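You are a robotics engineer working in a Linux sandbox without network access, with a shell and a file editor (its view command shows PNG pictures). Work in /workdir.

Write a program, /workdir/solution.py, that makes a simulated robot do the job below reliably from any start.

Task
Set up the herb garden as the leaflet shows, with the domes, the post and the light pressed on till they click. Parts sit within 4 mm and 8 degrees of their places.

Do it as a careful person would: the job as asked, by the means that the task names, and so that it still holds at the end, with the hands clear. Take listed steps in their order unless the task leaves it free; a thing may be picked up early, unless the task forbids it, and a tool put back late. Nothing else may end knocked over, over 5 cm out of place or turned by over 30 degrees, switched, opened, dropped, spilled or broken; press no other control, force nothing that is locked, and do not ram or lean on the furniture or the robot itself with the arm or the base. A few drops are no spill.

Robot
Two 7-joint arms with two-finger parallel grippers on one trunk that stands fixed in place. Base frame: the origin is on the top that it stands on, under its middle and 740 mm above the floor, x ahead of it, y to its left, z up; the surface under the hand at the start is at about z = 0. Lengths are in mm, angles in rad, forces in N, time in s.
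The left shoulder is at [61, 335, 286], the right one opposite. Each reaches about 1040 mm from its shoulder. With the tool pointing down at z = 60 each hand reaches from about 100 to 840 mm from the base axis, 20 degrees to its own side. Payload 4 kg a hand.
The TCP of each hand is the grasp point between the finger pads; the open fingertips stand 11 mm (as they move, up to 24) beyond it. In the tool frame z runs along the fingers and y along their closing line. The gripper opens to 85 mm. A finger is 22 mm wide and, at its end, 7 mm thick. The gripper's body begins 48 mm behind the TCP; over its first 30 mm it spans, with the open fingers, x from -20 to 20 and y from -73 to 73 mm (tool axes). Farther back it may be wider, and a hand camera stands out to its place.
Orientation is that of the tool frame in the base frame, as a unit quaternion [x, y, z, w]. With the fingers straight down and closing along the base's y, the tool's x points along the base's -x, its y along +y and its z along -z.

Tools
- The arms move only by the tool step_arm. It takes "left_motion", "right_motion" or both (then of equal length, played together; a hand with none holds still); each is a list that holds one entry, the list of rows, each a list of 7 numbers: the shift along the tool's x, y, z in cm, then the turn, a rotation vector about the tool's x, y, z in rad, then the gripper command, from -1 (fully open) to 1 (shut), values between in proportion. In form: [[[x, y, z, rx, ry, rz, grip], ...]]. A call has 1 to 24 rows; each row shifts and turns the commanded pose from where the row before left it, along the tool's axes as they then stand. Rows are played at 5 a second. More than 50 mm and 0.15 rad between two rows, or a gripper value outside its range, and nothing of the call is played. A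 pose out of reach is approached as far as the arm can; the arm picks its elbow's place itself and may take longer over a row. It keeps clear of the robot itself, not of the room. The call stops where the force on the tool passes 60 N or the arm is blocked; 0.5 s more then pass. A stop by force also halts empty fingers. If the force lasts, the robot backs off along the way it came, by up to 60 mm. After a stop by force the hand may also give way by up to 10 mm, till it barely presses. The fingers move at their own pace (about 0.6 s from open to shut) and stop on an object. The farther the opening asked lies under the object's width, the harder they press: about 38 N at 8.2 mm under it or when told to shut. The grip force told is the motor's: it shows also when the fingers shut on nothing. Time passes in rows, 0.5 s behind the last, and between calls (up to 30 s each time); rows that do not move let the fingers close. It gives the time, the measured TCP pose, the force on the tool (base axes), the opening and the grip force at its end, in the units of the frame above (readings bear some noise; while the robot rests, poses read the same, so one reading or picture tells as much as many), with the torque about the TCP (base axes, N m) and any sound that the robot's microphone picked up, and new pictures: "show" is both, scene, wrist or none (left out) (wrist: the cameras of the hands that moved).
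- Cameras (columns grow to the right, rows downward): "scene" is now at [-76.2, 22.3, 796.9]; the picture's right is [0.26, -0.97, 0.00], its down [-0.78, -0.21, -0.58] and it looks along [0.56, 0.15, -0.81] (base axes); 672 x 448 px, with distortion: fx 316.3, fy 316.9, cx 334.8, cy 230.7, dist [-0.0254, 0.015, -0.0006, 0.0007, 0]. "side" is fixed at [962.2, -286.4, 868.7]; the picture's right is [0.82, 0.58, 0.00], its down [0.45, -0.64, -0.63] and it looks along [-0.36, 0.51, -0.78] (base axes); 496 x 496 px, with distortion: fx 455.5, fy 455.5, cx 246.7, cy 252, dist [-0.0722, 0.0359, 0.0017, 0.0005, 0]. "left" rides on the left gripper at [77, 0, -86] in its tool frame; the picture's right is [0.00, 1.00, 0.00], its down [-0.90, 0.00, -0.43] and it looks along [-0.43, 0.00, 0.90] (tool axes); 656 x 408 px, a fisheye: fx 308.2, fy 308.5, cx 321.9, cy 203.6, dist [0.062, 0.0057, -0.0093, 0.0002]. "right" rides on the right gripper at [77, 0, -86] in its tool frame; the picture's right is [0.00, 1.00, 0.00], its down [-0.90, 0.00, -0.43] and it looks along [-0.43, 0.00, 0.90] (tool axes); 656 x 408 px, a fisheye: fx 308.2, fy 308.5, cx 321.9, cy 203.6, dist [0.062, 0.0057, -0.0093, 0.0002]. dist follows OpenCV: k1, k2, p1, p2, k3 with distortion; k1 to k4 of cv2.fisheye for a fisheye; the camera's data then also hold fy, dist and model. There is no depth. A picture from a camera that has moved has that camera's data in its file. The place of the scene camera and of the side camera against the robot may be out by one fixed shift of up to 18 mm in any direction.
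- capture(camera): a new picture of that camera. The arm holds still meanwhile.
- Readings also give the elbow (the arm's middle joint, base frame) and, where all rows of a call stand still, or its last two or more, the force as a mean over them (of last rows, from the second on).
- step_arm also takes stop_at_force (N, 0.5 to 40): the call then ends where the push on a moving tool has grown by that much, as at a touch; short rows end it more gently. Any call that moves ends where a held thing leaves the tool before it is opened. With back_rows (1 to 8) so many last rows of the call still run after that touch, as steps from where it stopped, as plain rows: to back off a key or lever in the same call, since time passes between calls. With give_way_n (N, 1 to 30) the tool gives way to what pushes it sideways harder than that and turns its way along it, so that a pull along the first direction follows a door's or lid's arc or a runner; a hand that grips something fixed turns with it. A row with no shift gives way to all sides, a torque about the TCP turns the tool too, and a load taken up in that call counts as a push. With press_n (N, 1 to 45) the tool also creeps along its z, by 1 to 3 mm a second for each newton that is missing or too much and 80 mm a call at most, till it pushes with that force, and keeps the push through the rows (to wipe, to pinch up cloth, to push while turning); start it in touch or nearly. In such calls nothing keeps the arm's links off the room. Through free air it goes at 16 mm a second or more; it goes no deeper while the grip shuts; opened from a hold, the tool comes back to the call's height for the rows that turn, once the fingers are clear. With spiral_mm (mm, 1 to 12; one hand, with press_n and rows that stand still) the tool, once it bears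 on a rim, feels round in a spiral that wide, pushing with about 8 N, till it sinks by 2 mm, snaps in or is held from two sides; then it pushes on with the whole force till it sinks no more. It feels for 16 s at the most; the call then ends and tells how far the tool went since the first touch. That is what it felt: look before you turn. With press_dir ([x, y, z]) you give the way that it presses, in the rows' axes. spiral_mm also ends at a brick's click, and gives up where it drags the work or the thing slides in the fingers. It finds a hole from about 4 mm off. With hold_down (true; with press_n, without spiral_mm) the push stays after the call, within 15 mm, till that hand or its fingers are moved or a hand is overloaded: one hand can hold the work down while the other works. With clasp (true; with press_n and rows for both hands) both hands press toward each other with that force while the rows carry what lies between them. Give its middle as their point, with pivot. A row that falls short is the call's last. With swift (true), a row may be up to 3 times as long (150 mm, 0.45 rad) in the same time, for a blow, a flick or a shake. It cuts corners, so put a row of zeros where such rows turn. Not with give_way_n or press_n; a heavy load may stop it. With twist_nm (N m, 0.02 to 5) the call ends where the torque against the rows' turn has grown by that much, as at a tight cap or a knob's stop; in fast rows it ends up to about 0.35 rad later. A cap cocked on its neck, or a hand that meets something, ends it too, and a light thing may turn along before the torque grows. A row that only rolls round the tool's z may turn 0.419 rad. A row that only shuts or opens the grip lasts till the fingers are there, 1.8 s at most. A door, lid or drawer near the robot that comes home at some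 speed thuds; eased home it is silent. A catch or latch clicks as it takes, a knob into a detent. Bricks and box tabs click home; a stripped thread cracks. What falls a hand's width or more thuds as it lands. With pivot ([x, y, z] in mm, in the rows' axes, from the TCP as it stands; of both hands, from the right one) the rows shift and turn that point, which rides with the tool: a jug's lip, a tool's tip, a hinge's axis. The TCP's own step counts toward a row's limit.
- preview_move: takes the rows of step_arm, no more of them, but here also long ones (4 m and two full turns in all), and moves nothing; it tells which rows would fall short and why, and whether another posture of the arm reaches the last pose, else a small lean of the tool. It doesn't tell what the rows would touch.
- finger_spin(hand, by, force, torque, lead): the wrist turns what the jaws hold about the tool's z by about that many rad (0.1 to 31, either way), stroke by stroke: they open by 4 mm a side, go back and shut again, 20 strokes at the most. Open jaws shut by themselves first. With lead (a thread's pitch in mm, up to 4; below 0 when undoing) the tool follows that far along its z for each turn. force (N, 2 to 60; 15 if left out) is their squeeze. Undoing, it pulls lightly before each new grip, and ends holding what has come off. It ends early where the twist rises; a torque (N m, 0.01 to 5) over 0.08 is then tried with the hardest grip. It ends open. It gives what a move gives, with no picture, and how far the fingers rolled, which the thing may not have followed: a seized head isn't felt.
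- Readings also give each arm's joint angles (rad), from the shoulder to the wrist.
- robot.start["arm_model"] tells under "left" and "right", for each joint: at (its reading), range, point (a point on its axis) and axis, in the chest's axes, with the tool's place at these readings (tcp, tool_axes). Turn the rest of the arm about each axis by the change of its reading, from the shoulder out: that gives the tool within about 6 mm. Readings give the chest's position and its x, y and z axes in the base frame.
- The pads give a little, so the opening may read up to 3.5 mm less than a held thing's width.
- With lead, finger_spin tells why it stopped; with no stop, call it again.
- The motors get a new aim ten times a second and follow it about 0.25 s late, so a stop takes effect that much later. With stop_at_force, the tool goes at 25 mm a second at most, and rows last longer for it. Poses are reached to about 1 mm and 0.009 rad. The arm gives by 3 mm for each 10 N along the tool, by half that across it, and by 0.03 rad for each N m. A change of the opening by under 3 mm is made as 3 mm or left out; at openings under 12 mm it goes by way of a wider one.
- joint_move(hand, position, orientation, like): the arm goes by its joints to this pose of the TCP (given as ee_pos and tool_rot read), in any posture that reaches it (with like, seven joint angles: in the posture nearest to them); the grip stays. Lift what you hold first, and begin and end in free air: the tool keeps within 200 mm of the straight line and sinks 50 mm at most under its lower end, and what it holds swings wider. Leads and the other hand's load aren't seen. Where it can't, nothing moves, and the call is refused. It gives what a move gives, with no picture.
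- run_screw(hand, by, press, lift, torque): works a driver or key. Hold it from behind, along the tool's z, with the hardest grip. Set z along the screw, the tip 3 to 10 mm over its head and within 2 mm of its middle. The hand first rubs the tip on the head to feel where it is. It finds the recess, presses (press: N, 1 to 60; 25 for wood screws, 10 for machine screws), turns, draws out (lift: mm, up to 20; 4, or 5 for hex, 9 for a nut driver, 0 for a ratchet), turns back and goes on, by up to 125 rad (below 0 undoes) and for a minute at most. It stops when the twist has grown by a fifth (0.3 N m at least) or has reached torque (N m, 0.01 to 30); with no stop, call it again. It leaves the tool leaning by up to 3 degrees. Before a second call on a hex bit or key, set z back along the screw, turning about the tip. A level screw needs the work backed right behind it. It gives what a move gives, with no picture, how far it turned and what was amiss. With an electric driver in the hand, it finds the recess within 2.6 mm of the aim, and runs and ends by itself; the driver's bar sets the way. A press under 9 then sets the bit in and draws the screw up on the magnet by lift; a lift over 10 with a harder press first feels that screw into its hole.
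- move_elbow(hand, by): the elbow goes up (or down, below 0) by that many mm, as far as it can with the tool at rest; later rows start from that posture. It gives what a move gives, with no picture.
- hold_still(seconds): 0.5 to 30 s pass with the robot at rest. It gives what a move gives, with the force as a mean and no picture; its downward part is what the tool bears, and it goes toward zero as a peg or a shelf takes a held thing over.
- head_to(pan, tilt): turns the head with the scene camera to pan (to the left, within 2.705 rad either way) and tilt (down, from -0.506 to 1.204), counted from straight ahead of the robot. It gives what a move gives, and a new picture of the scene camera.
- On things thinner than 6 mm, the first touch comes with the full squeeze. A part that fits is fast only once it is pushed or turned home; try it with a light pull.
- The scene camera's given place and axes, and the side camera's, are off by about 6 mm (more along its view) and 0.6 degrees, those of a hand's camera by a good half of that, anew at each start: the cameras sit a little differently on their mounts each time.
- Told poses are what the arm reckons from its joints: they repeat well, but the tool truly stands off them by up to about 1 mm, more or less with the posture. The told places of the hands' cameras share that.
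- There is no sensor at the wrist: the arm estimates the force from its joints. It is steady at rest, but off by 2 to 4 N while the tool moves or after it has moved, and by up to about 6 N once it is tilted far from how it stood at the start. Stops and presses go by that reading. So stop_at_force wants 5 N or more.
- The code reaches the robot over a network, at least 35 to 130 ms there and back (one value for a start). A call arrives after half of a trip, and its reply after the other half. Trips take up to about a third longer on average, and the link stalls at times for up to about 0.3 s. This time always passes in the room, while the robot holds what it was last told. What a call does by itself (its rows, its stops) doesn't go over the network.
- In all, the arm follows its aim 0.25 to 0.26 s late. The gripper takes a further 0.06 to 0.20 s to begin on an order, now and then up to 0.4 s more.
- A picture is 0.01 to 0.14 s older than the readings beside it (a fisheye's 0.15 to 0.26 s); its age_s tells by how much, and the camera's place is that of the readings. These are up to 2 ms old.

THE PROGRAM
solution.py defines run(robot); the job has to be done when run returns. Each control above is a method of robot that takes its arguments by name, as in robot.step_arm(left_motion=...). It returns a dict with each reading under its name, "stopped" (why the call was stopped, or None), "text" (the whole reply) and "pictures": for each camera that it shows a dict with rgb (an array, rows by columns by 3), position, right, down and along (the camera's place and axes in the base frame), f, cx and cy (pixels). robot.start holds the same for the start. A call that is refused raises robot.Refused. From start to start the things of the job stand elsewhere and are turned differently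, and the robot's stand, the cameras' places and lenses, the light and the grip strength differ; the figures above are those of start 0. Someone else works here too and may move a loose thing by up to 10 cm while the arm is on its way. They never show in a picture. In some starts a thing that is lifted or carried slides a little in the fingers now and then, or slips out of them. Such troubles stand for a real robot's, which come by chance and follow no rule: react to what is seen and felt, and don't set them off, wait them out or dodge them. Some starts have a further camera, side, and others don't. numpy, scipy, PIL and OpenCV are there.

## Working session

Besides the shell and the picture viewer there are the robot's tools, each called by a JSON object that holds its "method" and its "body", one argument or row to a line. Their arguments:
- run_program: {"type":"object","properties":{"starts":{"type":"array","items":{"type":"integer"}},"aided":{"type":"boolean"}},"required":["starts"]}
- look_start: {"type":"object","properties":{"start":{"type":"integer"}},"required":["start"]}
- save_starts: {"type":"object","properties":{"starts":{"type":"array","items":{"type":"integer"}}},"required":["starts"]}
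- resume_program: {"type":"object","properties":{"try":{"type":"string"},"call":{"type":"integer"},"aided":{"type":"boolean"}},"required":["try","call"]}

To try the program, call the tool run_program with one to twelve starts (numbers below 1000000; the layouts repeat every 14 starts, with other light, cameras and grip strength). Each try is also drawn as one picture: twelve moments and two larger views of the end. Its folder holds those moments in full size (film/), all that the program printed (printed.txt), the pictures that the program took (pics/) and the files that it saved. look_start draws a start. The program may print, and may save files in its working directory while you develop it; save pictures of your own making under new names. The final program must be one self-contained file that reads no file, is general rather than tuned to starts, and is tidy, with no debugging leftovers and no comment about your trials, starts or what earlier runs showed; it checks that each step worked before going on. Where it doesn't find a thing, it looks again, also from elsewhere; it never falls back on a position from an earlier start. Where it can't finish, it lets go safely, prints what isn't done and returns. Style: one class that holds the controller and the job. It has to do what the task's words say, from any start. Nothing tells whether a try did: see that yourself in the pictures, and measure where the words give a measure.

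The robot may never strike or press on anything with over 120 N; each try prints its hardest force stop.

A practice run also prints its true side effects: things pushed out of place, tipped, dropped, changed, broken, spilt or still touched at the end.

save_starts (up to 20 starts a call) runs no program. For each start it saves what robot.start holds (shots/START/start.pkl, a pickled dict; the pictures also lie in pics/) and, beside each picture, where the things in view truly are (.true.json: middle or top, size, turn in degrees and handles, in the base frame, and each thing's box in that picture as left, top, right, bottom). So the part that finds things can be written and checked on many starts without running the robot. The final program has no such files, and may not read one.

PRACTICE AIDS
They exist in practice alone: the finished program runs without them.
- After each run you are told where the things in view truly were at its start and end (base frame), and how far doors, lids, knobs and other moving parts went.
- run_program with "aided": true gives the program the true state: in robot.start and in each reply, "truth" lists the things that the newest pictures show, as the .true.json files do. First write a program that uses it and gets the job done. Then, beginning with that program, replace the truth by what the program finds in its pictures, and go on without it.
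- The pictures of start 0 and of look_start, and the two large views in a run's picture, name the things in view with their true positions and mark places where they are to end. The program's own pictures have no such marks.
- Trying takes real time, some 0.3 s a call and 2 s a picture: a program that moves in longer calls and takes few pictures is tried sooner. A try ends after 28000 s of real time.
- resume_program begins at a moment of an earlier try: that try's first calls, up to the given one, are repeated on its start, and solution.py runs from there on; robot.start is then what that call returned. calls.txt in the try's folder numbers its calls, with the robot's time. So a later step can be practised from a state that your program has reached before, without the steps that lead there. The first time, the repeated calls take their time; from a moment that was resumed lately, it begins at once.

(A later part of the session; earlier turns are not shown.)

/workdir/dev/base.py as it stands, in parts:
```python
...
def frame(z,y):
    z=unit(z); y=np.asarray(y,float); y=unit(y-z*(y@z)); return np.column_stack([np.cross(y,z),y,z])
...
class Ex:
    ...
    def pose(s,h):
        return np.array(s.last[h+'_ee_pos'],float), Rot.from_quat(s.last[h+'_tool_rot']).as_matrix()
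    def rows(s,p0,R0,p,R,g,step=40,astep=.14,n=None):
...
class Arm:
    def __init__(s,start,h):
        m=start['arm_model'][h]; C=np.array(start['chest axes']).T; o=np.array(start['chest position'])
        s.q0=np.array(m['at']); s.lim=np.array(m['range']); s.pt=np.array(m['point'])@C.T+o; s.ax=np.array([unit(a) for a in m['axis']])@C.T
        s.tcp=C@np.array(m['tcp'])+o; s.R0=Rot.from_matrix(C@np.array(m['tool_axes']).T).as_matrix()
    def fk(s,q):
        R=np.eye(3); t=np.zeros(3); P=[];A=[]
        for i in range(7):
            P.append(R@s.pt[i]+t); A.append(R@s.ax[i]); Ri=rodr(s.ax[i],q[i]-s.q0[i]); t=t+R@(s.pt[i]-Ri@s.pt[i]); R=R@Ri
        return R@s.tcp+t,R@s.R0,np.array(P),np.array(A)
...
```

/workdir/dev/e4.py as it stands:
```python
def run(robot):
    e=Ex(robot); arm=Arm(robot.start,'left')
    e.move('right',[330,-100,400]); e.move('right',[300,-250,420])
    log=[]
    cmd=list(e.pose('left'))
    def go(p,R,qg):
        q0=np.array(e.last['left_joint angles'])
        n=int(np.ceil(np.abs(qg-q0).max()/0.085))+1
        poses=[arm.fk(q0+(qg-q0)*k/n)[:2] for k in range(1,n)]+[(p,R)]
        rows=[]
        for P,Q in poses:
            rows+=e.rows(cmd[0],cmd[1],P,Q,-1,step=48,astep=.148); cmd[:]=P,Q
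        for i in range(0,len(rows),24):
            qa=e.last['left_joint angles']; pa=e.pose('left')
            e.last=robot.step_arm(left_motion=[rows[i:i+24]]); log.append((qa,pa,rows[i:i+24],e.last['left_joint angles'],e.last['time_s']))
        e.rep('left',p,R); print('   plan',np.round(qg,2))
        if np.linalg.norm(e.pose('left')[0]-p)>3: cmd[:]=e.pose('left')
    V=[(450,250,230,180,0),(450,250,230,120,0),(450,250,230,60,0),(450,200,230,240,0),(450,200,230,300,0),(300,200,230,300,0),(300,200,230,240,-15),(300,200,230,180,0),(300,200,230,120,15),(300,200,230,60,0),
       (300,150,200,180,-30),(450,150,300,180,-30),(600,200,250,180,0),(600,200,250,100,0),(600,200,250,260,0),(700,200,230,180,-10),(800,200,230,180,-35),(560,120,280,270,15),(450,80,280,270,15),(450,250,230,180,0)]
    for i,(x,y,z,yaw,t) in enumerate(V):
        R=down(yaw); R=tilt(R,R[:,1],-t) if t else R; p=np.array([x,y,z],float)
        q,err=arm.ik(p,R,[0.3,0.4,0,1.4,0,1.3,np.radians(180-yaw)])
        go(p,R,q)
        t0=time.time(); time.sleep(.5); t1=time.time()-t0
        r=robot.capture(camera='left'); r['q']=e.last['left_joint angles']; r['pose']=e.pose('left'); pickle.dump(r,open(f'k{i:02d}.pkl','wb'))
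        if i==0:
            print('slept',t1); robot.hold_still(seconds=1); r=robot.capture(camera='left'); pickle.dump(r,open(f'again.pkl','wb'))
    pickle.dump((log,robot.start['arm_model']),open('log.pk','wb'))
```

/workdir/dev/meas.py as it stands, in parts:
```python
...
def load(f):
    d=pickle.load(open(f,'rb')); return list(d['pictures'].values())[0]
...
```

View /workdir/v/a.png

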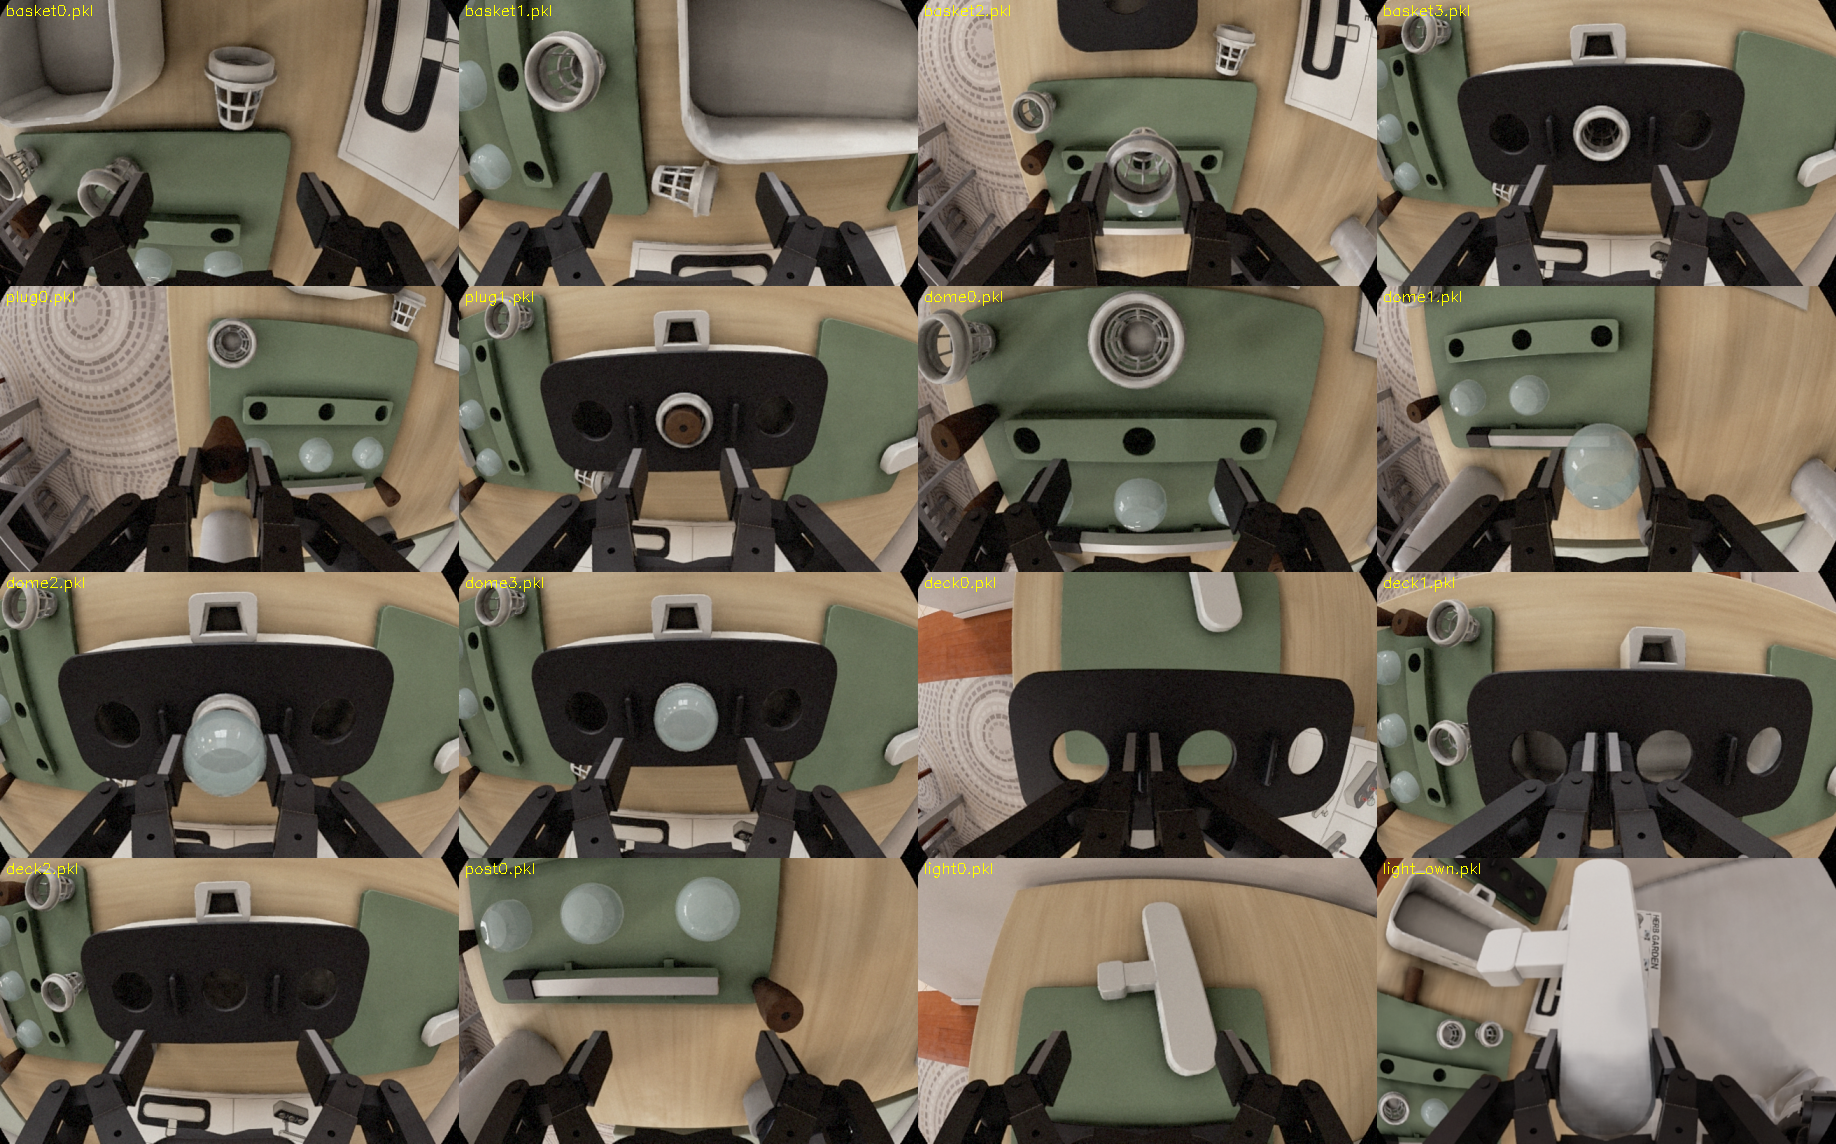

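View /workdir/v/b.png

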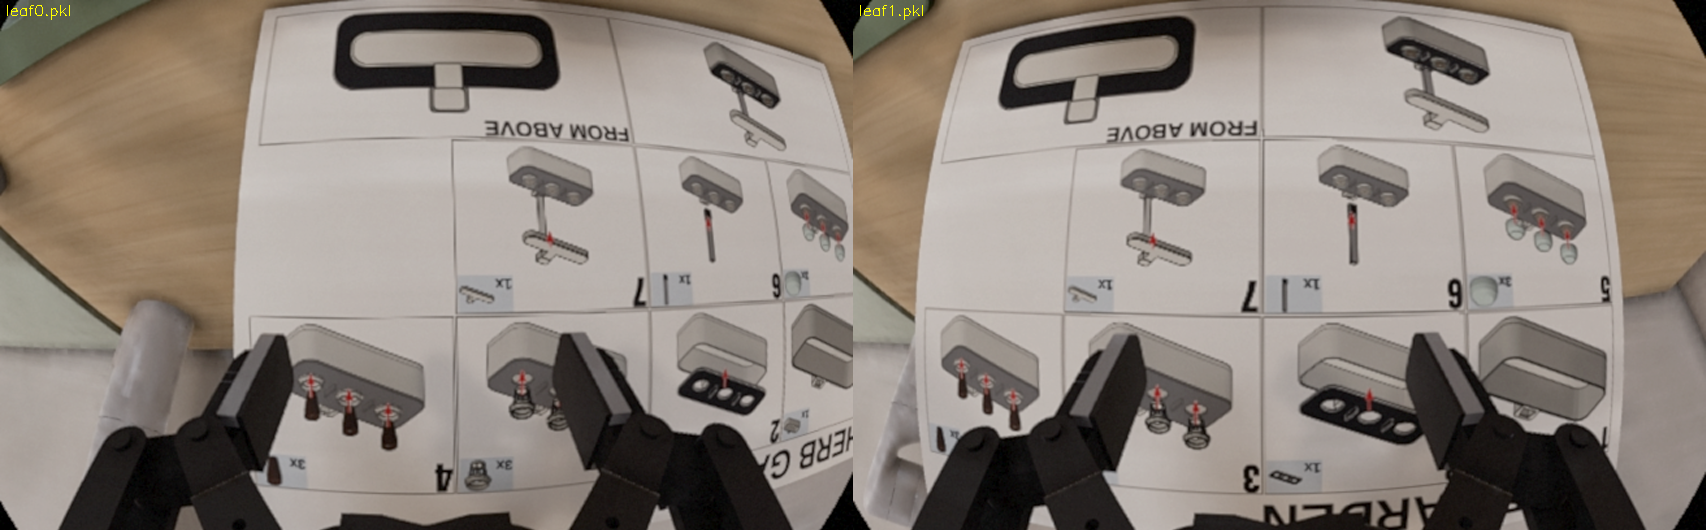

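```bash
cd /workdir && python3 - <<'E'
exec(open('dev/base.py').read())
import json,glob
np.set_printoptions(precision=2,suppress=True,linewidth=150)
st=pickle.load(open('shots/3/start.pkl','rb')); a=Arm(st,'left')
print(a.lim.T); p,R,P,A=a.fk(np.zeros(7)); print(p,R,P,A,sep='\n')
for s in range(14):
    d=pickle.load(open(f'shots/{s}/start.pkl','rb')); a=Arm(d,'left'); r=a.fk(np.zeros(7)); 
    L=[t for f in glob.glob(f'shots/{s}/pics/*.true.json') for t in (lambda j:j if isinstance(j,list) else j.get('things'))(json.load(open(f))) if 'leaf' in t['name']][0]
    print(s,d['chest position'],r[2][1],r[0],L['centre'],L['yaw'],L['size'])
d=pickle.load(open('runs/008_start18/s1.pkl','rb'))
for t in d['truth']:
    if t['tilt']>5: print(t)
print([t for t in d['truth'] if 'board' in t['name']])
E
grep -n "heard\|>>" runs/007_start3/printed.txt | head -20; cat dev/e5.py | head -60
```

```text
[[-3.05 -2.2  -3.05  0.03 -3.05 -2.04 -3.05]
 [ 3.05  2.2   3.05  2.53  3.05  2.04  3.05]]
[  60.    328.6  1330.65]
[[-1.  0.  0.]
 [-0. -1.  0.]
 [ 0.  0.  1.]]
[[  59.87  330.02  157.7 ]
 [  59.83  335.4   286.  ]
 [  59.9   341.74  496.41]
 [  59.9   335.46  706.83]
 [  59.95  329.    915.2 ]
 [  59.94  328.83 1021.15]
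 [  59.96  328.64 1188.65]]
[[ 0.  0. -1.]
 [-0.  1.  0.]
 [ 0. -0.  1.]
 [-0.  1.  0.]
 [ 0. -0.  1.]
 [-0.  1.  0.]
 [ 0.  0.  1.]]
0 [0.3, 0.0, 285.8] [ 60.34 335.38 285.8 ] [  60.3   328.69 1330.43] [594.0, -105.0, 133.0] 172.0 [420.0, 193.0, 265.0]
1 [0.0, -0.0, 286.0] [ 60.01 335.39 286.  ] [  60.04  328.54 1330.68] [512.0, -104.0, 133.0] -173.0 [420.0, 193.0, 265.0]
2 [-0.1, -0.0, 285.9] [ 59.85 335.41 285.9 ] [  60.06  328.64 1330.58] [541.0, -102.0, 133.0] 169.0 [420.0, 193.0, 265.0]
3 [0.0, 0.0, 286.0] [ 59.83 335.4  286.  ] [  60.    328.6  1330.65] [583.0, -106.0, 133.0] 177.0 [420.0, 193.0, 265.0]
4 [0.3, -0.1, 285.7] [ 60.3 335.3 285.7] [  60.34  328.45 1330.47] [522.0, -92.0, 133.0] 178.0 [420.0, 193.0, 265.0]
5 [-0.2, -0.1, 285.7] [ 59.78 335.31 285.7 ] [  59.71  328.67 1330.41] [598.0, -101.0, 133.0] 174.0 [420.0, 193.0, 265.0]
6 [-0.1, -0.1, 285.7] [ 59.76 335.26 285.7 ] [  59.68  328.66 1330.28] [574.0, -103.0, 133.0] 179.0 [420.0, 193.0, 265.0]
7 [0.0, -0.0, 285.9] [ 59.83 335.42 285.9 ] [  59.89  328.6  1330.57] [517.0, -100.0, 133.0] 178.0 [420.0, 193.0, 265.0]
8 [-0.1, -0.1, 285.7] [ 59.94 335.26 285.7 ] [  59.74  328.47 1330.3 ] [586.0, -89.0, 133.0] -178.0 [420.0, 193.0, 265.0]
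9 [-0.2, -0.1, 285.6] [ 59.85 335.27 285.6 ] [  59.97  328.46 1330.16] [487.0, -90.0, 133.0] 175.0 [420.0, 193.0, 265.0]
10 [0.1, -0.1, 285.8] [ 60.09 335.25 285.8 ] [  60.23  328.53 1330.42] [642.0, -105.0, 133.0] -178.0 [420.0, 193.0, 265.0]
11 [-0.1, 0.0, 285.7] [ 59.81 335.41 285.7 ] [  59.77  328.68 1330.4 ] [619.0, -95.0, 133.0] -176.0 [420.0, 193.0, 265.0]
12 [-0.0, 0.1, 285.9] [ 59.84 335.5  285.9 ] [  59.69  328.73 1330.41] [599.0, -94.0, 133.0] -178.0 [420.0, 193.0, 265.0]
13 [-0.1, -0.1, 285.7] [ 59.79 335.31 285.7 ] [  59.86  328.49 1330.33] [601.0, -101.0, 133.0] -179.0 [420.0, 193.0, 265.0]
{'name': 'grow basket', 'centre': [459.0, 189.0, 20.0], 'size': [49.0, 48.0, 52.0], 'yaw': -75.0, 'tilt': 74, 'foot_top_z': [-12.0, 52.0]}
{'name': 'grow dome', 'centre': [402.0, 348.0, 21.0], 'size': [49.0, 48.0, 29.0], 'yaw': -63.0, 'tilt': 17, 'foot_top_z': [-3.0, 45.0]}
{'name': 'grow dome', 'centre': [189.0, 46.0, 23.0], 'size': [49.0, 48.0, 29.0], 'yaw': -32.0, 'tilt': 22, 'foot_top_z': [-3.0, 48.0]}
{'name': 'lamp post', 'centre': [178.0, 205.0, 24.0], 'size': [28.0, 18.0, 200.0], 'yaw': -5.0, 'tilt': 90, 'foot_top_z': [15.0, 33.0]}
[{'name': 'herb garden parts board', 'centre': [281.0, 195.0, 12.0], 'size': [260.0, 300.0, 24.0], 'yaw': 175.0, 'tilt': 0, 'foot_top_z': [0.0, 24.0]}]
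40:   >> ["stopped in row 6 (left hand): the force on the tool changed by as much as was asked; the commanded pose now lies on the row's line, as far along as the tool got"]
52:   >> ["stopped in row 6 (left hand): the force on the tool changed by as much as was asked; the commanded pose now lies on the row's line, as far along as the tool got"]
64:   >> ["stopped in row 8 (left hand): the force on the tool changed by as much as was asked; the commanded pose now lies on the row's line, as far along as the tool got"]
71:   >> ['heard: snap']
class Mv(Ex):
    def __init__(s,robot):
        super().__init__(robot); s.arm=Arm(robot.start,'left'); s.cmd=list(s.pose('left')); s.w=85
    def play(s,poses,step=45,**kw):
        rows=[]
        for P,Q in poses:
            rows+=s.rows(s.cmd[0],s.cmd[1],np.array(P,float),Q,G(s.w),step=step,astep=.148); s.cmd=[np.array(P,float),Q]
        for i in range(0,len(rows),24):
            s.last=s.r.step_arm(left_motion=[rows[i:i+24]],**kw)
            if s.last['stopped']: break
        s.rep('left',*s.cmd)
        extra=[l for l in s.last['text'].split('\n') if not l.startswith(('left','right','chest','head','time'))]
        if extra: print('   >>',extra)
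        if s.last['stopped'] or 'press_n' in kw: s.cmd=list(s.pose('left'))
    def go(s,p,R,seed=None):
        p=np.array(p,float); q0=np.array(s.last['left_joint angles'])
        yaw=np.arctan2(R[0,1],-R[1,1])
        qg,err=s.arm.ik(p,R,seed or [0.3,0.4,0,1.4,0,1.3,-yaw])
        if err>1: print('IK',err,qg)
        n=int(np.ceil(np.abs(qg-q0).max()/0.085))+1
        s.play([s.arm.fk(q0+(qg-q0)*k/n)[:2] for k in range(1,n)]+[(p,R)])
    def line(s,p,R=None,step=45,**kw): s.play([(p,s.cmd[1] if R is None else R)],step,**kw)
    def jaw(s,w): s.w=w; s.play([s.cmd]*2)
    def shot(s,name,cam='left'):
        time.sleep(.5); r=s.r.capture(camera=cam); r['pose']=s.pose('left'); r['w']=s.last['left_gripper_width']; pickle.dump(r,open(f'{name}.pkl','wb')); return r
    def tr(s,name,near,r=None):
        r=r or s.r.capture(camera='side')
        c=[t for t in r['truth'] if name in t['name']]
        t=min(c,key=lambda t:np.linalg.norm(np.array(t['centre'][:2])-near[:2])); print('   truth',t['name'],t['centre'],t['yaw'],t['tilt'],t['foot_top_z']); return t
    def pick(s,p,R,w0,w1):
        p=np.array(p,float); s.w=w0; s.go([p[0],p[1],180],R); s.line(p+[0,0,25]); s.line(p,step=12); s.jaw(w1); s.line([p[0],p[1],180],step=30)
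def run(robot):
    e=Mv(robot); D=down(180)
    e.move('right',[330,-100,400]); e.move('right',[300,-250,420])
    e.go([400,110,170],D); e.line([400,110,85]); e.shot('basket0')
    e.line([441,99,130]); e.go([441,140,120],down(270)); e.line([441,140,85]); e.shot('basket1'); e.line([441,140,180])
    e.go([300,200,170],D); e.line([300,200,75]); e.shot('dome0'); e.line([300,200,170])
    e.go([160,130,170],D); e.line([160,130,100]); e.shot('post0'); e.line([160,130,170])
    e.go([880,180,200],tilt(D,[0,1,0],-45)); e.line([930,170,130]); e.shot('light0'); e.line([860,180,200])
    R=tilt(down(180),[0,1,0],-15)
    e.pick([809+6,170+43,21+26],R,30,0); e.shot('deck0')
    r=e.shot('x','side'); e.tr('deck',np.array([809,170]),r)
    R2=tilt(R,[0,0,1],91)
    t=e.tr('tank',np.array([574,232]),r); c=np.array(t['centre'][:2])+[.3,-16]
    e.go([c[0]-43,c[1]+6,190],R2); e.line([c[0]-43,c[1]+6,135]); e.shot('deck1')
    e.line([c[0]-43,c[1]+6,105],step=5,stop_at_force=8); e.jaw(25); e.line([c[0]-43,c[1]+6,190]); e.tr('deck',c); e.w=85
    e.go([c[0],c[1],170],down(270)); e.shot('deck2')
    R=down(270)
    e.pick([369,202,55+tip(44)],D,70,40); e.shot('basket2')
    e.go([c[0],c[1],200],R); e.line([c[0],c[1],150]); e.line([c[0],c[1],105],step=8,stop_at_force=8); e.jaw(60); e.line([c[0],c[1],170]); e.shot('basket3'); e.tr('basket',c)
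    e.pick([317,334,58+tip(28)],D,50,24); e.shot('plug0')
    e.go([c[0],c[1],200],R); e.line([c[0],c[1],150]); e.line([c[0],c[1],105],step=8,stop_at_force=8); e.jaw(45); e.line([c[0],c[1],170]); e.shot('plug1'); e.tr('plug',c)
    e.pick([229,112,13+tip(48)],D,70,0); e.shot('dome1')
    e.go([c[0],c[1],200],R); e.line([c[0],c[1],135]); e.shot('dome2'); e.line([c[0],c[1],100],step=4,stop_at_force=6)
    e.tr('dome',c)
    for f in (8,12,18,25):
        e.play([e.cmd]*5,press_n=f); e.tr('dome',c)
    e.jaw(65); e.line([c[0],c[1],170]); e.shot('dome3'); e.tr('dome',c); e.line([c[0],c[1],220])
```

```bash
mkdir -p /workdir/dev/src && cd /workdir/dev/src && cat > a_head.py <<'E'
"""Sets up the herb garden with the left arm and the camera on its hand.

Lengths are in mm and poses are 4 x 4 matrices in the base frame. Every thing has a model made of convex
solids. The models are fitted to the pictures, before and after each grip, and the same solids keep the
hand clear of whatever it isn't meant to touch.
"""
import time
from types import SimpleNamespace as Record

import cv2
import numpy as np
from scipy.ndimage import gaussian_filter1d
from scipy.spatial.transform import Rotation


# ---------------------------------------------------------------- geometry

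def unit(v):
    return v / np.maximum(np.linalg.norm(v, axis=-1, keepdims=True), 1e-9)


def shift(x=0.0, y=0.0, z=0.0):
    offset = np.stack(np.broadcast_arrays(x, y, z), -1)
    out = np.tile(np.eye(4), offset.shape[:-1] + (1, 1))
    out[..., :3, 3] = offset
    return out


def motion(offset, rotvec):
    """Poses from offsets and rotation vectors."""
    rotvec = np.asarray(rotvec, float)
    out = np.tile(np.eye(4), rotvec.shape[:-1] + (1, 1))
    out[..., :3, :3] = Rotation.from_rotvec(rotvec.reshape(-1, 3)).as_matrix().reshape(rotvec.shape + (3,))
    out[..., :3, 3] = offset
    return out


def turn(axis, degrees):
    return motion(0.0, np.radians(degrees)[..., None] * np.eye(3)["xyz".index(axis)])


def rotvec(pose):
    return Rotation.from_matrix(pose[..., :3, :3].reshape(-1, 3, 3)).as_rotvec().reshape(pose.shape[:-2] + (3,))


def inverse(pose):
    return np.linalg.inv(pose)


def apply(pose, points):
    return np.asarray(points, float) @ np.swapaxes(pose[..., :3, :3], -1, -2) + pose[..., None, :3, 3]


def apart(a, b):
    """The distance in mm and the angle in degrees between poses."""
    between = inverse(a) @ b
    return np.linalg.norm(between[..., :3, 3], axis=-1), np.degrees(np.linalg.norm(rotvec(between), axis=-1))


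def between(a, b, shares):
    """Poses on the straight way from a to b."""
    shares = np.asarray(shares, float)[:, None]
    step = inverse(a) @ b
    return a @ motion(shares * step[:3, 3], shares * rotvec(step))


def lean(pose):
    """The angle of a pose's z axis from the vertical, in degrees."""
    return np.degrees(np.arccos(np.clip(pose[..., 2, 2], -1, 1)))


def pointing(x, y, z, heading, tilt=0.0):
    """A tool pose: fingers down, camera toward the heading, then tilted that way."""
    return shift(x, y, z) @ turn("z", heading) @ turn("y", -np.asarray(tilt)) @ turn("x", 180)


# ---------------------------------------------------------------- solids

def outline(half_x, half_y, radius, z, x=0.0, y=0.0):
    """A level rectangle with rounded corners, anticlockwise."""
    steps = 8 if radius else 1
    angle = (np.arange(4 * steps) + 0.5) * np.pi / 2 / steps
    way = np.c_[np.cos(angle), np.sin(angle)]
    points = np.sign(way) * [half_x - radius, half_y - radius] + way * radius / np.cos(angle[0]) + [x, y]
    return np.c_[points, np.full(len(points), float(z))]


def circle(radius, z, x=0.0):
    return outline(radius, radius, radius, z, x)


def trapezium(near_half, far_half, half_y, z, y=0.0):
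    return np.array([[far_half, y + half_y, z], [-far_half, y + half_y, z],
                     [-near_half, y - half_y, z], [near_half, y - half_y, z]], float)


def edge_points(starts, ends, first, second, spacing):
    """Points along edges, each with its edge's direction, its share of the length and both faces' normals."""
    length = np.linalg.norm(ends - starts, axis=1)
    pieces = np.ceil(length / spacing).astype(int)
    edge = np.repeat(np.arange(len(starts)), pieces)
    share = (np.arange(len(edge)) - np.repeat(np.cumsum(pieces) - pieces, pieces) + 0.5) / pieces[edge]
    along = (ends - starts)[edge]
    return Record(points=starts[edge] + share[:, None] * along, along=along / pieces[edge, None],
                  first=first[edge], second=second[edge])


def solid(*rings, colour=None, spacing=6.0):
    """The convex body through level outlines with equally many corners, given from the bottom up."""
    corner = np.array(rings)
    after = np.roll(corner, -1, 1)
    side = unit(np.cross(after[:-1] - corner[:-1] + after[1:] - corner[1:], corner[1:] - corner[:-1]))
    up = np.tile([0.0, 0.0, 1.0], (1, corner.shape[1], 1))
    faces = np.concatenate([-up, side, up])
    edges = edge_points(*(np.concatenate([level.reshape(-1, 3), rising.reshape(-1, 3)]) for level, rising in
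                          ((corner, corner[:-1]), (after, corner[1:]), (faces[:-1], np.roll(side, 1, 1)),
                           (faces[1:], side))), spacing)
    normals = np.vstack([-up[0, 0], side.reshape(-1, 3), up[0, 0]])
    corners = corner.reshape(-1, 3)
    return Record(corners=corners, normals=normals, offsets=(corners @ normals.T).max(0), edges=edges, colour=colour,
                  low=corners.min(0), high=corners.max(0))


def box(half_x, half_y, z0, z1, radius=0.0, x=0.0, y=0.0, **options):
    return solid(outline(half_x, half_y, radius, z0, x, y), outline(half_x, half_y, radius, z1, x, y), **options)


def lathe(*profile, **options):
    return solid(*(circle(radius, z) for radius, z in profile), **options)


def opening_rim(ring):
    """The edge of an opening in a top face."""
    up = np.tile([0.0, 0.0, 1.0], (len(ring), 1))
    return edge_points(ring, np.roll(ring, -1, 0), up, up, 5.0)


def distance(body, points, limit):
    """A lower bound of the points' distances from a solid, up to the limit."""
    out = np.full(points.shape[:-1], float(limit))
    near = np.all((points > body.low - limit) & (points < body.high + limit), -1)
    if near.any():
        inner = points[near]
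        planes = (inner @ body.normals.T - body.offsets).max(1)
        beyond = np.linalg.norm(np.maximum(np.maximum(body.low - inner, inner - body.high), 0), axis=1)
        out[near] = np.minimum(np.where(planes > 0, np.maximum(planes, beyond), planes), limit)
    return out


def thinned(points, spacing):
    return points[np.unique(np.round(points / spacing), axis=0, return_index=True)[1]]


def skin(solids, spacing):
    """Points that cover the corners and edges of solids."""
    return thinned(np.vstack([body.corners for body in solids] + [body.edges.points for body in solids]), spacing)


def fingertip(opening):
    """How far the fingertips stand beyond the TCP."""
    return np.sqrt(57.15 ** 2 - (opening / 2 - 4.93) ** 2) - 32.05


def finger_solids(opening):
    inner, tip, out = opening / 2, fingertip(opening), []
    for side in (1, -1):
        def ring(half_x, y0, y1, z):
            return outline(half_x, (y1 - y0) / 2, 0, z, y=side * (y0 + y1) / 2)
        out += [solid(ring(11, inner, inner + 12, tip - 37), ring(11, inner, inner + 7.5, tip), spacing=5.0),
                solid(ring(20, inner - 3, inner + 32, tip - 58), ring(20, inner - 3, inner + 32, tip - 45),
                      ring(14, inner, inner + 20, tip - 35), spacing=9.0),
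                solid(ring(20, 5, 69, -92), ring(20, inner - 3, inner + 32, tip - 58), spacing=12.0)]
    return out


PALM = [box(20, 30, -78, -50, spacing=8.0), box(36, 43, -100, -78, spacing=14.0),
        box(22, 22, -119, -75, x=83, spacing=11.0), box(14, 22, -130, -88, x=-51, spacing=11.0),
        box(45, 45, -175, -140, x=40, spacing=15.0), box(25, 16, -140, -105, x=60, spacing=15.0),
        lathe(*((46, z) for z in (-175, -150, -125, -100)))]
PALM_POINTS = np.vstack([skin(PALM[:-1], 5.0), PALM[-1].corners[::2]])
E
cat > b_shapes.py <<'E'


# ---------------------------------------------------------------- the things

BOARD_TOP = 10.0
SOCKET_Y = 73.5
HOLES = (-86.0, 0.0, 86.0)
RIB_X = 43.0


def kind(name, solids, rims=(), **more):
    corners = np.vstack([body.corners for body in solids])
    middle = (corners.min(0) + corners.max(0)) / 2
    return Record(name=name, solids=solids, rims=list(rims), corners=corners, middle=middle,
                  radius=np.linalg.norm(corners - middle, axis=1).max(), skin=skin(solids, 7.0), **more)


TANK = kind("tank", [box(135, 58, 0, 78, 28, colour="white"), box(21.5, 16, 0, 78, y=74, colour="white")],
            [opening_rim(outline(132, 55, 25, 78)), opening_rim(trapezium(15.5, 11.5, 10, 78, SOCKET_Y))], round=False)
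DECK = kind("deck", [box(135, 58, 6, 10, 28, colour="black"), box(130, 53, 0, 6, 24, colour="black"),
                     box(2.5, 17, 10, 23, x=RIB_X), box(2.5, 17, 10, 23, x=-RIB_X)],
            [opening_rim(circle(20, 10, x)) for x in HOLES], round=False)
BASKET = kind("basket", [lathe((12, 0), (18.5, 39)), lathe((24.5, 39), (24.5, 43), colour="white"),
                         lathe((21.7, 43), (21.7, 52), colour="white")], [opening_rim(circle(17.5, 52))], round=True)
PLUG = kind("plug", [lathe((9, 0), (14.4, 40), (14.4, 56), colour="brown")], round=True)
DOME = kind("dome", [lathe((24.2, 0), (24.2, 9), (22.5, 16.5), (18.5, 22.5), (12, 26.8), (4, 29), colour="blue")],
            round=True)
POST = kind("post", [solid(trapezium(14, 10, 9, 0), trapezium(14, 10, 9, 34), colour="black"),
                     solid(trapezium(12, 8, 7, 34), trapezium(12, 8, 7, 200), colour="white")], round=False)
LIGHT = kind("light", [box(115, 27, 0, 18, 26.9, colour="white"), box(15, 17, 0, 15, y=42, colour="white"),
                       box(19, 15, 0, 22, y=SOCKET_Y, colour="white")], round=False)
PARTS_BOARD = kind("parts board", [box(130, 150, 0, BOARD_TOP, 6, colour="green"),
                                   box(18, 115, BOARD_TOP, 24, x=-22),
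                                   box(16, 3, BOARD_TOP, 26, x=104, y=60), box(16, 3, BOARD_TOP, 26, x=104, y=-20)],
                   round=False)
FAR_BOARD = kind("far board", [box(130, 150, 0, BOARD_TOP, 6, colour="green")], round=False)

# Room that the left hand leaves to the leaflet, to its own arm's foot and to the head's mast.
KEEP_OUT = kind("keep-out", [solid(outline(320, 125, 0, 0, 580, -100), outline(320, 35, 0, 280, 580, -200)),
                             box(50, 50, 0, 340, 50, x=60, y=332), box(60, 60, 0, 900, 60, x=-25)], round=False)
E
cat > c_arm.py <<'E'


class Setback(Exception):
    """A step didn't go as planned; the job looks again and goes on from what it finds."""


class HerbGarden:
    """The arm's controller, what the hand camera tells about the table, and the job."""

    def __init__(self, robot):
        self.robot = robot
        self.reply = robot.start
        self.opening = 85.0
        self.heard = ""
        self.things = []
        self.held = None
        self.views = []
        self.mount = np.eye(4)
        self.read_arm_model(robot.start)

    # ------------------------------------------------------------ kinematics

    def read_arm_model(self, start):
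        model = start["arm_model"]["left"]
        chest = np.eye(4)
        chest[:3] = np.c_[np.transpose(start["chest axes"]), start["chest position"]]
        self.limits = np.array(model["range"], float).T
        self.joint_points = apply(chest, model["point"])
        self.joint_axes = unit(np.array(model["axis"]) @ chest[:3, :3].T)
        self.joint_readings = np.array(model["at"], float)
        self.model_tool = chest @ motion(model["tcp"], rotvec(np.transpose(model["tool_axes"])))
        tool, points, axes = self.forward(np.zeros((1, 7)))
        self.shoulder, self.straight_tool = points[0, 1], tool[0, :3, :3]
        self.links = np.diff([points[0, 1, 2], points[0, 3, 2], points[0, 5, 2], tool[0, 2, 3]])
        self.senses = np.sign(axes[0, :, 1] + axes[0, :, 2])

    def forward(self, joints):
        """The tool's poses, and a point on each joint's axis with that axis, for rows of joint angles."""
        steps = motion(0.0, (joints - self.joint_readings)[..., None] * self.joint_axes)
        steps[..., :3, 3] = self.joint_points - np.einsum("njab,jb->nja", steps[..., :3, :3], self.joint_points)
        for joint in range(1, 7):
            steps[:, joint] = steps[:, joint - 1] @ steps[:, joint]
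        points = np.einsum("njab,jb->nja", steps[..., :3, :3], self.joint_points) + steps[..., :3, 3]
        return steps[:, 6] @ self.model_tool, points, np.einsum("njab,jb->nja", steps[..., :3, :3], self.joint_axes)

    def elbow_up(self, tools):
        """Rough joint angles for tool poses, with the elbow straight above the line to the wrist."""
        upper, fore, hand = self.links
        way = tools[:, :3, 3] - hand * tools[:, :3, 2] - self.shoulder
        span = np.clip(np.linalg.norm(way, axis=1), 1.01 * abs(upper - fore), upper + fore - 1)
        heading = np.arctan2(way[:, 1], way[:, 0])
        pitch = (np.arctan2(np.hypot(way[:, 0], way[:, 1]), way[:, 2])
                 - np.arccos((upper ** 2 + span ** 2 - fore ** 2) / (2 * upper * span)))
        bend = np.arccos((span ** 2 - upper ** 2 - fore ** 2) / (2 * upper * fore))
        forearm = (turn("z", np.degrees(heading)) @ turn("y", np.degrees(pitch + bend)))[:, :3, :3]
        wrist = np.swapaxes(forearm, 1, 2) @ tools[:, :3, :3] @ self.straight_tool.T
        sense = np.where(wrist[:, 0, 2] < -0.5 * np.abs(wrist[:, 1, 2]), -1.0, 1.0)
        return self.senses * np.c_[heading, pitch, 0 * pitch, bend,
                                   np.arctan2(sense * wrist[:, 1, 2], sense * wrist[:, 0, 2]),
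                                   sense * np.arccos(np.clip(wrist[:, 2, 2], -1, 1)),
                                   np.arctan2(sense * wrist[:, 2, 1], -sense * wrist[:, 2, 0])]

    def solve(self, tools, joints=None, rounds=6):
        """Joint angles as near to the tool poses as the arm gets, and how far off they leave it."""
        joints = self.elbow_up(tools) if joints is None else np.broadcast_to(joints, (len(tools), 7))
        for attempt in range(rounds + 1):
            joints = np.clip(joints, self.limits[0] + 0.03, self.limits[1] - 0.03)
            reached, points, axes = self.forward(joints)
            error = np.c_[(tools - reached)[:, :3, 3] / 300, rotvec(tools @ inverse(reached))]
            if attempt == rounds:
                return joints, 300 * np.linalg.norm(error, axis=1)
            jacobian = np.concatenate([np.cross(axes, reached[:, None, :3, 3] - points) / 300, axes], 2)
            normal = np.swapaxes(jacobian, 1, 2) @ jacobian + 3e-3 * np.eye(6)
            step = (jacobian @ np.linalg.solve(normal, error[..., None]))[..., 0]
            joints = joints + step / np.maximum(1, np.abs(step).max(1, keepdims=True) / 0.3)

    def strain(self, joints, miss):
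        """A cost for postures near a limit, a stretched arm or a straight wrist; infinite out of reach."""
        room = np.minimum(joints - self.limits[0], self.limits[1] - joints) - [0, 0, 0, 0, 0, 0, 0.15]
        cost = 40 * np.maximum(0.35 - room, 0).sum(1) + 20 * np.maximum(0.3 - np.abs(joints[:, 5]), 0)
        cost += 3 * np.maximum(np.abs(joints[:, 4]) - 1.2, 0)
        return np.where((miss < 1.5) & (room.min(1) > 0.06), cost, np.inf)

    # ------------------------------------------------------------ keeping clear

    def gaps(self, tools, points, things, limit=30.0):
        """For each tool pose, the least distance from points that ride on the tool to the things."""
        least = np.full(len(tools), limit)
        for thing in things:
            local = inverse(thing.pose) @ tools
            middle = apply(inverse(local), [thing.kind.middle])[:, 0]
            outside = np.maximum(np.maximum(points.min(0) - middle, middle - points.max(0)), 0)
            near = np.linalg.norm(outside, axis=1) < thing.kind.radius + limit
            if near.any():
                placed = apply(local[near], points).astype(np.float32)
                for body in thing.kind.solids:
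                    least[near] = np.minimum(least[near], distance(body, placed, limit).min(1))
        return least

    def obstacles(self, *but):
        things = [thing for thing in self.things if thing.pose is not None and thing is not self.held
                  and not any(thing is other for other in but)]
        return things + [Record(kind=KEEP_OUT, pose=np.eye(4))]

    def hand_points(self, opening):
        return np.vstack([skin(finger_solids(opening), 3.0), PALM_POINTS])

    def room(self, tools, points, things):
        """The least distance from points that ride on the tool to the things and the table."""
        height = (tools[:, 2, :3] @ points.T).min(1) + tools[:, 2, 3]
        return np.minimum(height, self.gaps(tools, points, things))

    def arm_room(self, joints, things):
        """The least distance from the forearm and the wrist to the things and the table."""
        tools, points, _ = self.forward(joints)
        flange = apply(tools, [[0, 0, -190]])[:, 0]
        shares = np.linspace(0, 1, 6)[:, None, None]
        spine = np.concatenate([points[:, 3] + shares * (points[:, 5] - points[:, 3]),
                                points[:, 5] + shares[1::2] * (flange - points[:, 5])])
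        least = np.minimum(spine[..., 2], 80.0)
        for thing in things:
            local = apply(inverse(thing.pose), spine.reshape(-1, 3)).reshape(spine.shape)
            for body in thing.kind.solids:
                least = np.minimum(least, distance(body, local, 80.0))
        return least.min(0) - 50

    # ------------------------------------------------------------ moving

    def tool(self, hand="left"):
        return motion(self.reply[hand + "_ee_pos"], Rotation.from_quat(self.reply[hand + "_tool_rot"]).as_rotvec())

    def joints(self):
        return np.array(self.reply["left_joint angles"], float)

    def width(self):
        return self.reply["left_gripper_width"]

    def force(self):
        return np.array(self.reply["left_contact_force"], float)

    def play(self, poses, hand="left", **options):
        """Plays one row to each pose in turn; returns why the arm stopped short, or None."""
        grip = float(np.clip(1 - 2 * self.opening / 85, -1, 1)) if hand == "left" else -1.0
        for first in range(0, len(poses), 22):
            chain = self.densified(np.concatenate([[self.tool(hand)], poses[first:first + 22]]))
            steps = inverse(chain[:-1]) @ chain[1:]
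            rows = np.c_[steps[:, :3, 3] / 10, rotvec(steps), np.full(len(steps), grip)].tolist()
            for row in range(0, len(rows), 24):
                self.reply = self.robot.step_arm(**{hand + "_motion": [rows[row:row + 24]]}, **options)
                self.heard += "".join(line for line in self.reply["text"].splitlines() if line.startswith("heard"))
                if self.reply["stopped"]:
                    return self.reply["stopped"]
        return None

    @staticmethod
    def densified(chain):
        """The chain of poses with every step short enough for a row."""
        length, angle = apart(chain[:-1], chain[1:])
        pieces = np.ceil(np.maximum(np.maximum(length / 49, angle / 8.4), 1e-6)).astype(int)
        return np.concatenate([chain[:1]] + [between(a, b, np.arange(1, n + 1) / n)
                                             for a, b, n in zip(chain[:-1], chain[1:], pieces)])

    def line(self, goal, step=25.0, hand="left", **options):
        start = self.tool(hand)
        length, angle = apart(start, goal)
        count = max(1, int(np.ceil(max(length / step, angle / 5))))
        return self.play(between(start, goal, np.arange(1, count + 1) / count), hand, **options)

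    def settle(self, goal):
        """Goes the last little way to a pose in free air, making up for what the arm falls short by."""
        for _ in range(3):
            length, angle = apart(self.tool(), goal)
            if length < 0.4 and angle < 0.25:
                return
            self.expect_free(self.line(goal, 12.0))
        if apart(self.tool(), goal)[0] > 2.5:
            raise Setback("the arm doesn't get to its pose")

    def set_jaws(self, opening):
        self.opening = opening
        self.play([self.tool()] * 2)

    @staticmethod
    def expect_free(stopped):
        if stopped:
            raise Setback(stopped)

    def route(self, goal, goal_joints):
        """Tool poses that lead to the goal over everything on the table, as low as leaves good room."""
        start, start_joints = self.tool(), self.joints()
        points = self.hand_points(max(self.opening, self.width()))
        if self.held:
            points = np.vstack([points, apply(self.held.in_hand, self.held.kind.skin)])
        things = self.obstacles()
        share = np.linspace(0, 1, 41)[:, None]
        progress = np.clip((share - 0.1) / 0.8, 0, 1)
        seeds = start_joints + progress * (goal_joints - start_joints)
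        swung = self.forward(seeds)[0]
        level = swung.copy()
        level[:, :3, 3] = start[:3, 3] + progress * (goal - start)[:3, 3]
        at_ends = self.room(np.array([start, goal]), points, things) - 0.5
        from_ends = np.minimum(share, 1 - share)[:, 0]
        wanted = np.minimum(np.where(share[:, 0] < 0.5, *at_ends) + 80 * from_ends, 22)
        best = None
        for rise in (0, 20, 45, 80, 130, 200, 280):
            for base in (level, swung):
                height = max(start[2, 3], goal[2, 3]) + rise - base[:, 2, 3] if rise else 0 * from_ends
                ramp = np.sin(np.pi / 2 * np.minimum(from_ends / 0.25, 1))
                joints, _ = self.solve(shift(z=height * ramp) @ base, seeds, 8)
                tools = self.forward(joints)[0]
                lack = np.maximum(wanted - np.minimum(self.room(tools, points, things),
                                                      self.arm_room(joints, things)), 0).max()
                if np.abs(np.diff(joints, axis=0)).max() < 0.45 and (best is None or lack < best[0] - 1):
                    best = lack, joints, tools
            if best and best[0] < 1:
                break
        if best is None or best[0] > 12:
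            raise Setback("no clear way for the arm")
        _, joints, tools = best
        tools[0], tools[-1] = start, goal
        length, angle = apart(tools[:-1], tools[1:])
        pace = np.max([length / 40, angle / 7, np.abs(np.diff(joints, axis=0)).max(1) / 0.11], 0) + 1e-6
        clock = np.r_[0, np.cumsum(pace * np.interp(from_ends[1:], [0, 0.12], [2.0, 1.0]))]
        count = int(np.ceil(clock[-1]))
        index = np.minimum(np.interp(np.arange(1, count + 1) / count * clock[-1], clock, np.arange(41)), 40 - 1e-9)
        return np.array([between(tools[int(i)], tools[int(i) + 1], [i % 1])[0] for i in index])

    def travel(self, goal):
        joints, miss = self.solve(goal[None])
        if miss[0] > 3:
            raise Setback("a pose is out of reach")
        self.expect_free(self.play(self.route(goal, joints[0])))
        length, angle = apart(self.tool(), goal)
        if length > 15 or angle > 4:
            raise Setback("the arm fell short of its pose")

    def park_right_hand(self):
        start = self.tool("right")
        self.line(shift(z=430 - start[2, 3]) @ start, 40.0, "right")
        self.line(shift(*(np.array([450, -260, 430]) - start[:3, 3])) @ start, 45.0, "right")
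E
cd /workdir && cat > dev/t1.py <<'E'
import pickle,sys,json,glob
exec(open('/workdir/dev/src/a_head.py').read()+open('/workdir/dev/src/b_shapes.py').read()+open('/workdir/dev/src/c_arm.py').read())
np.set_printoptions(precision=2,suppress=True,linewidth=170)
st=pickle.load(open('/workdir/shots/3/start.pkl','rb'))
g=HerbGarden(Record(start=st))
print(g.links,g.senses,g.shoulder, len(g.hand_points(60)))
print(g.forward(g.joints()[None])[0][0]-g.tool())
T=np.array([pointing(400,200,100,0),pointing(400,200,100,90),pointing(400,200,100,-120),pointing(900,200,100,0,50),pointing(1010,200,30,-8,60),pointing(170,350,40,0,-40),pointing(170,110,30,90,70)])
s=g.elbow_up(T); print(s); print(apart(g.forward(s)[0],T)); q,m=g.solve(T); print(q,m,g.strain(q,m))
t=time.time(); r=g.route(T[0],q[0]); print(time.time()-t,len(r)); print(r[::4,:3,3])
E
python3 dev/t1.py
```

```text
[420.83 314.32 309.5 ] [-1.  1.  1.  1.  1.  1.  1.] [ 59.83 335.4  286.  ] 818
[[-0.    0.    0.    0.67]
 [ 0.    0.   -0.   -0.5 ]
 [-0.   -0.   -0.    0.37]
 [ 0.    0.    0.    0.  ]]
[[ 0.38  0.45  0.    2.07 -0.    0.62 -0.38]
 [ 0.38  0.45  0.    2.07  0.    0.62 -1.95]
 [ 0.38  0.45  0.    2.07 -0.    0.62  1.72]
 [ 0.22  1.07  0.    1.16  1.24  0.18 -1.38]
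 [ 0.14  1.45  0.    0.64  0.18  0.01 -0.18]
 [-0.05  0.76  0.    2.32  0.04  0.76  0.  ]
 [ 1.36  1.24  0.    1.48  0.2   1.64 -3.06]]
(array([6.57, 6.55, 6.47, 6.21, 6.41, 6.75, 5.65]), array([0.04, 0.04, 0.04, 0.04, 0.04, 0.04, 0.03]))
[[ 0.36  0.45 -0.    2.08  0.    0.62 -0.36]
 [ 0.36  0.45 -0.    2.08  0.    0.62 -1.93]
 [ 0.36  0.45 -0.    2.08  0.    0.62  1.73]
 [ 0.21  1.06  0.    1.16  1.24  0.17 -1.38]
 [ 0.13  1.44 -0.02  0.64  0.19  0.01 -0.17]
 [-0.06  0.76  0.01  2.32  0.06  0.76  0.02]
 [ 1.38  1.24  0.04  1.5   0.18  1.62 -3.02]] [0.   0.   0.   0.   0.   0.   1.77] [0.   0.   0.   2.74 5.81 5.51  inf]
0.016686439514160156 26
[[402.98 413.83 340.7 ]
 [402.5  379.32 301.85]
 [402.02 344.91 263.12]
 [401.54 310.57 224.46]
 [401.06 276.24 185.82]
 [400.58 241.89 147.15]
 [400.1  207.47 108.4 ]]
```

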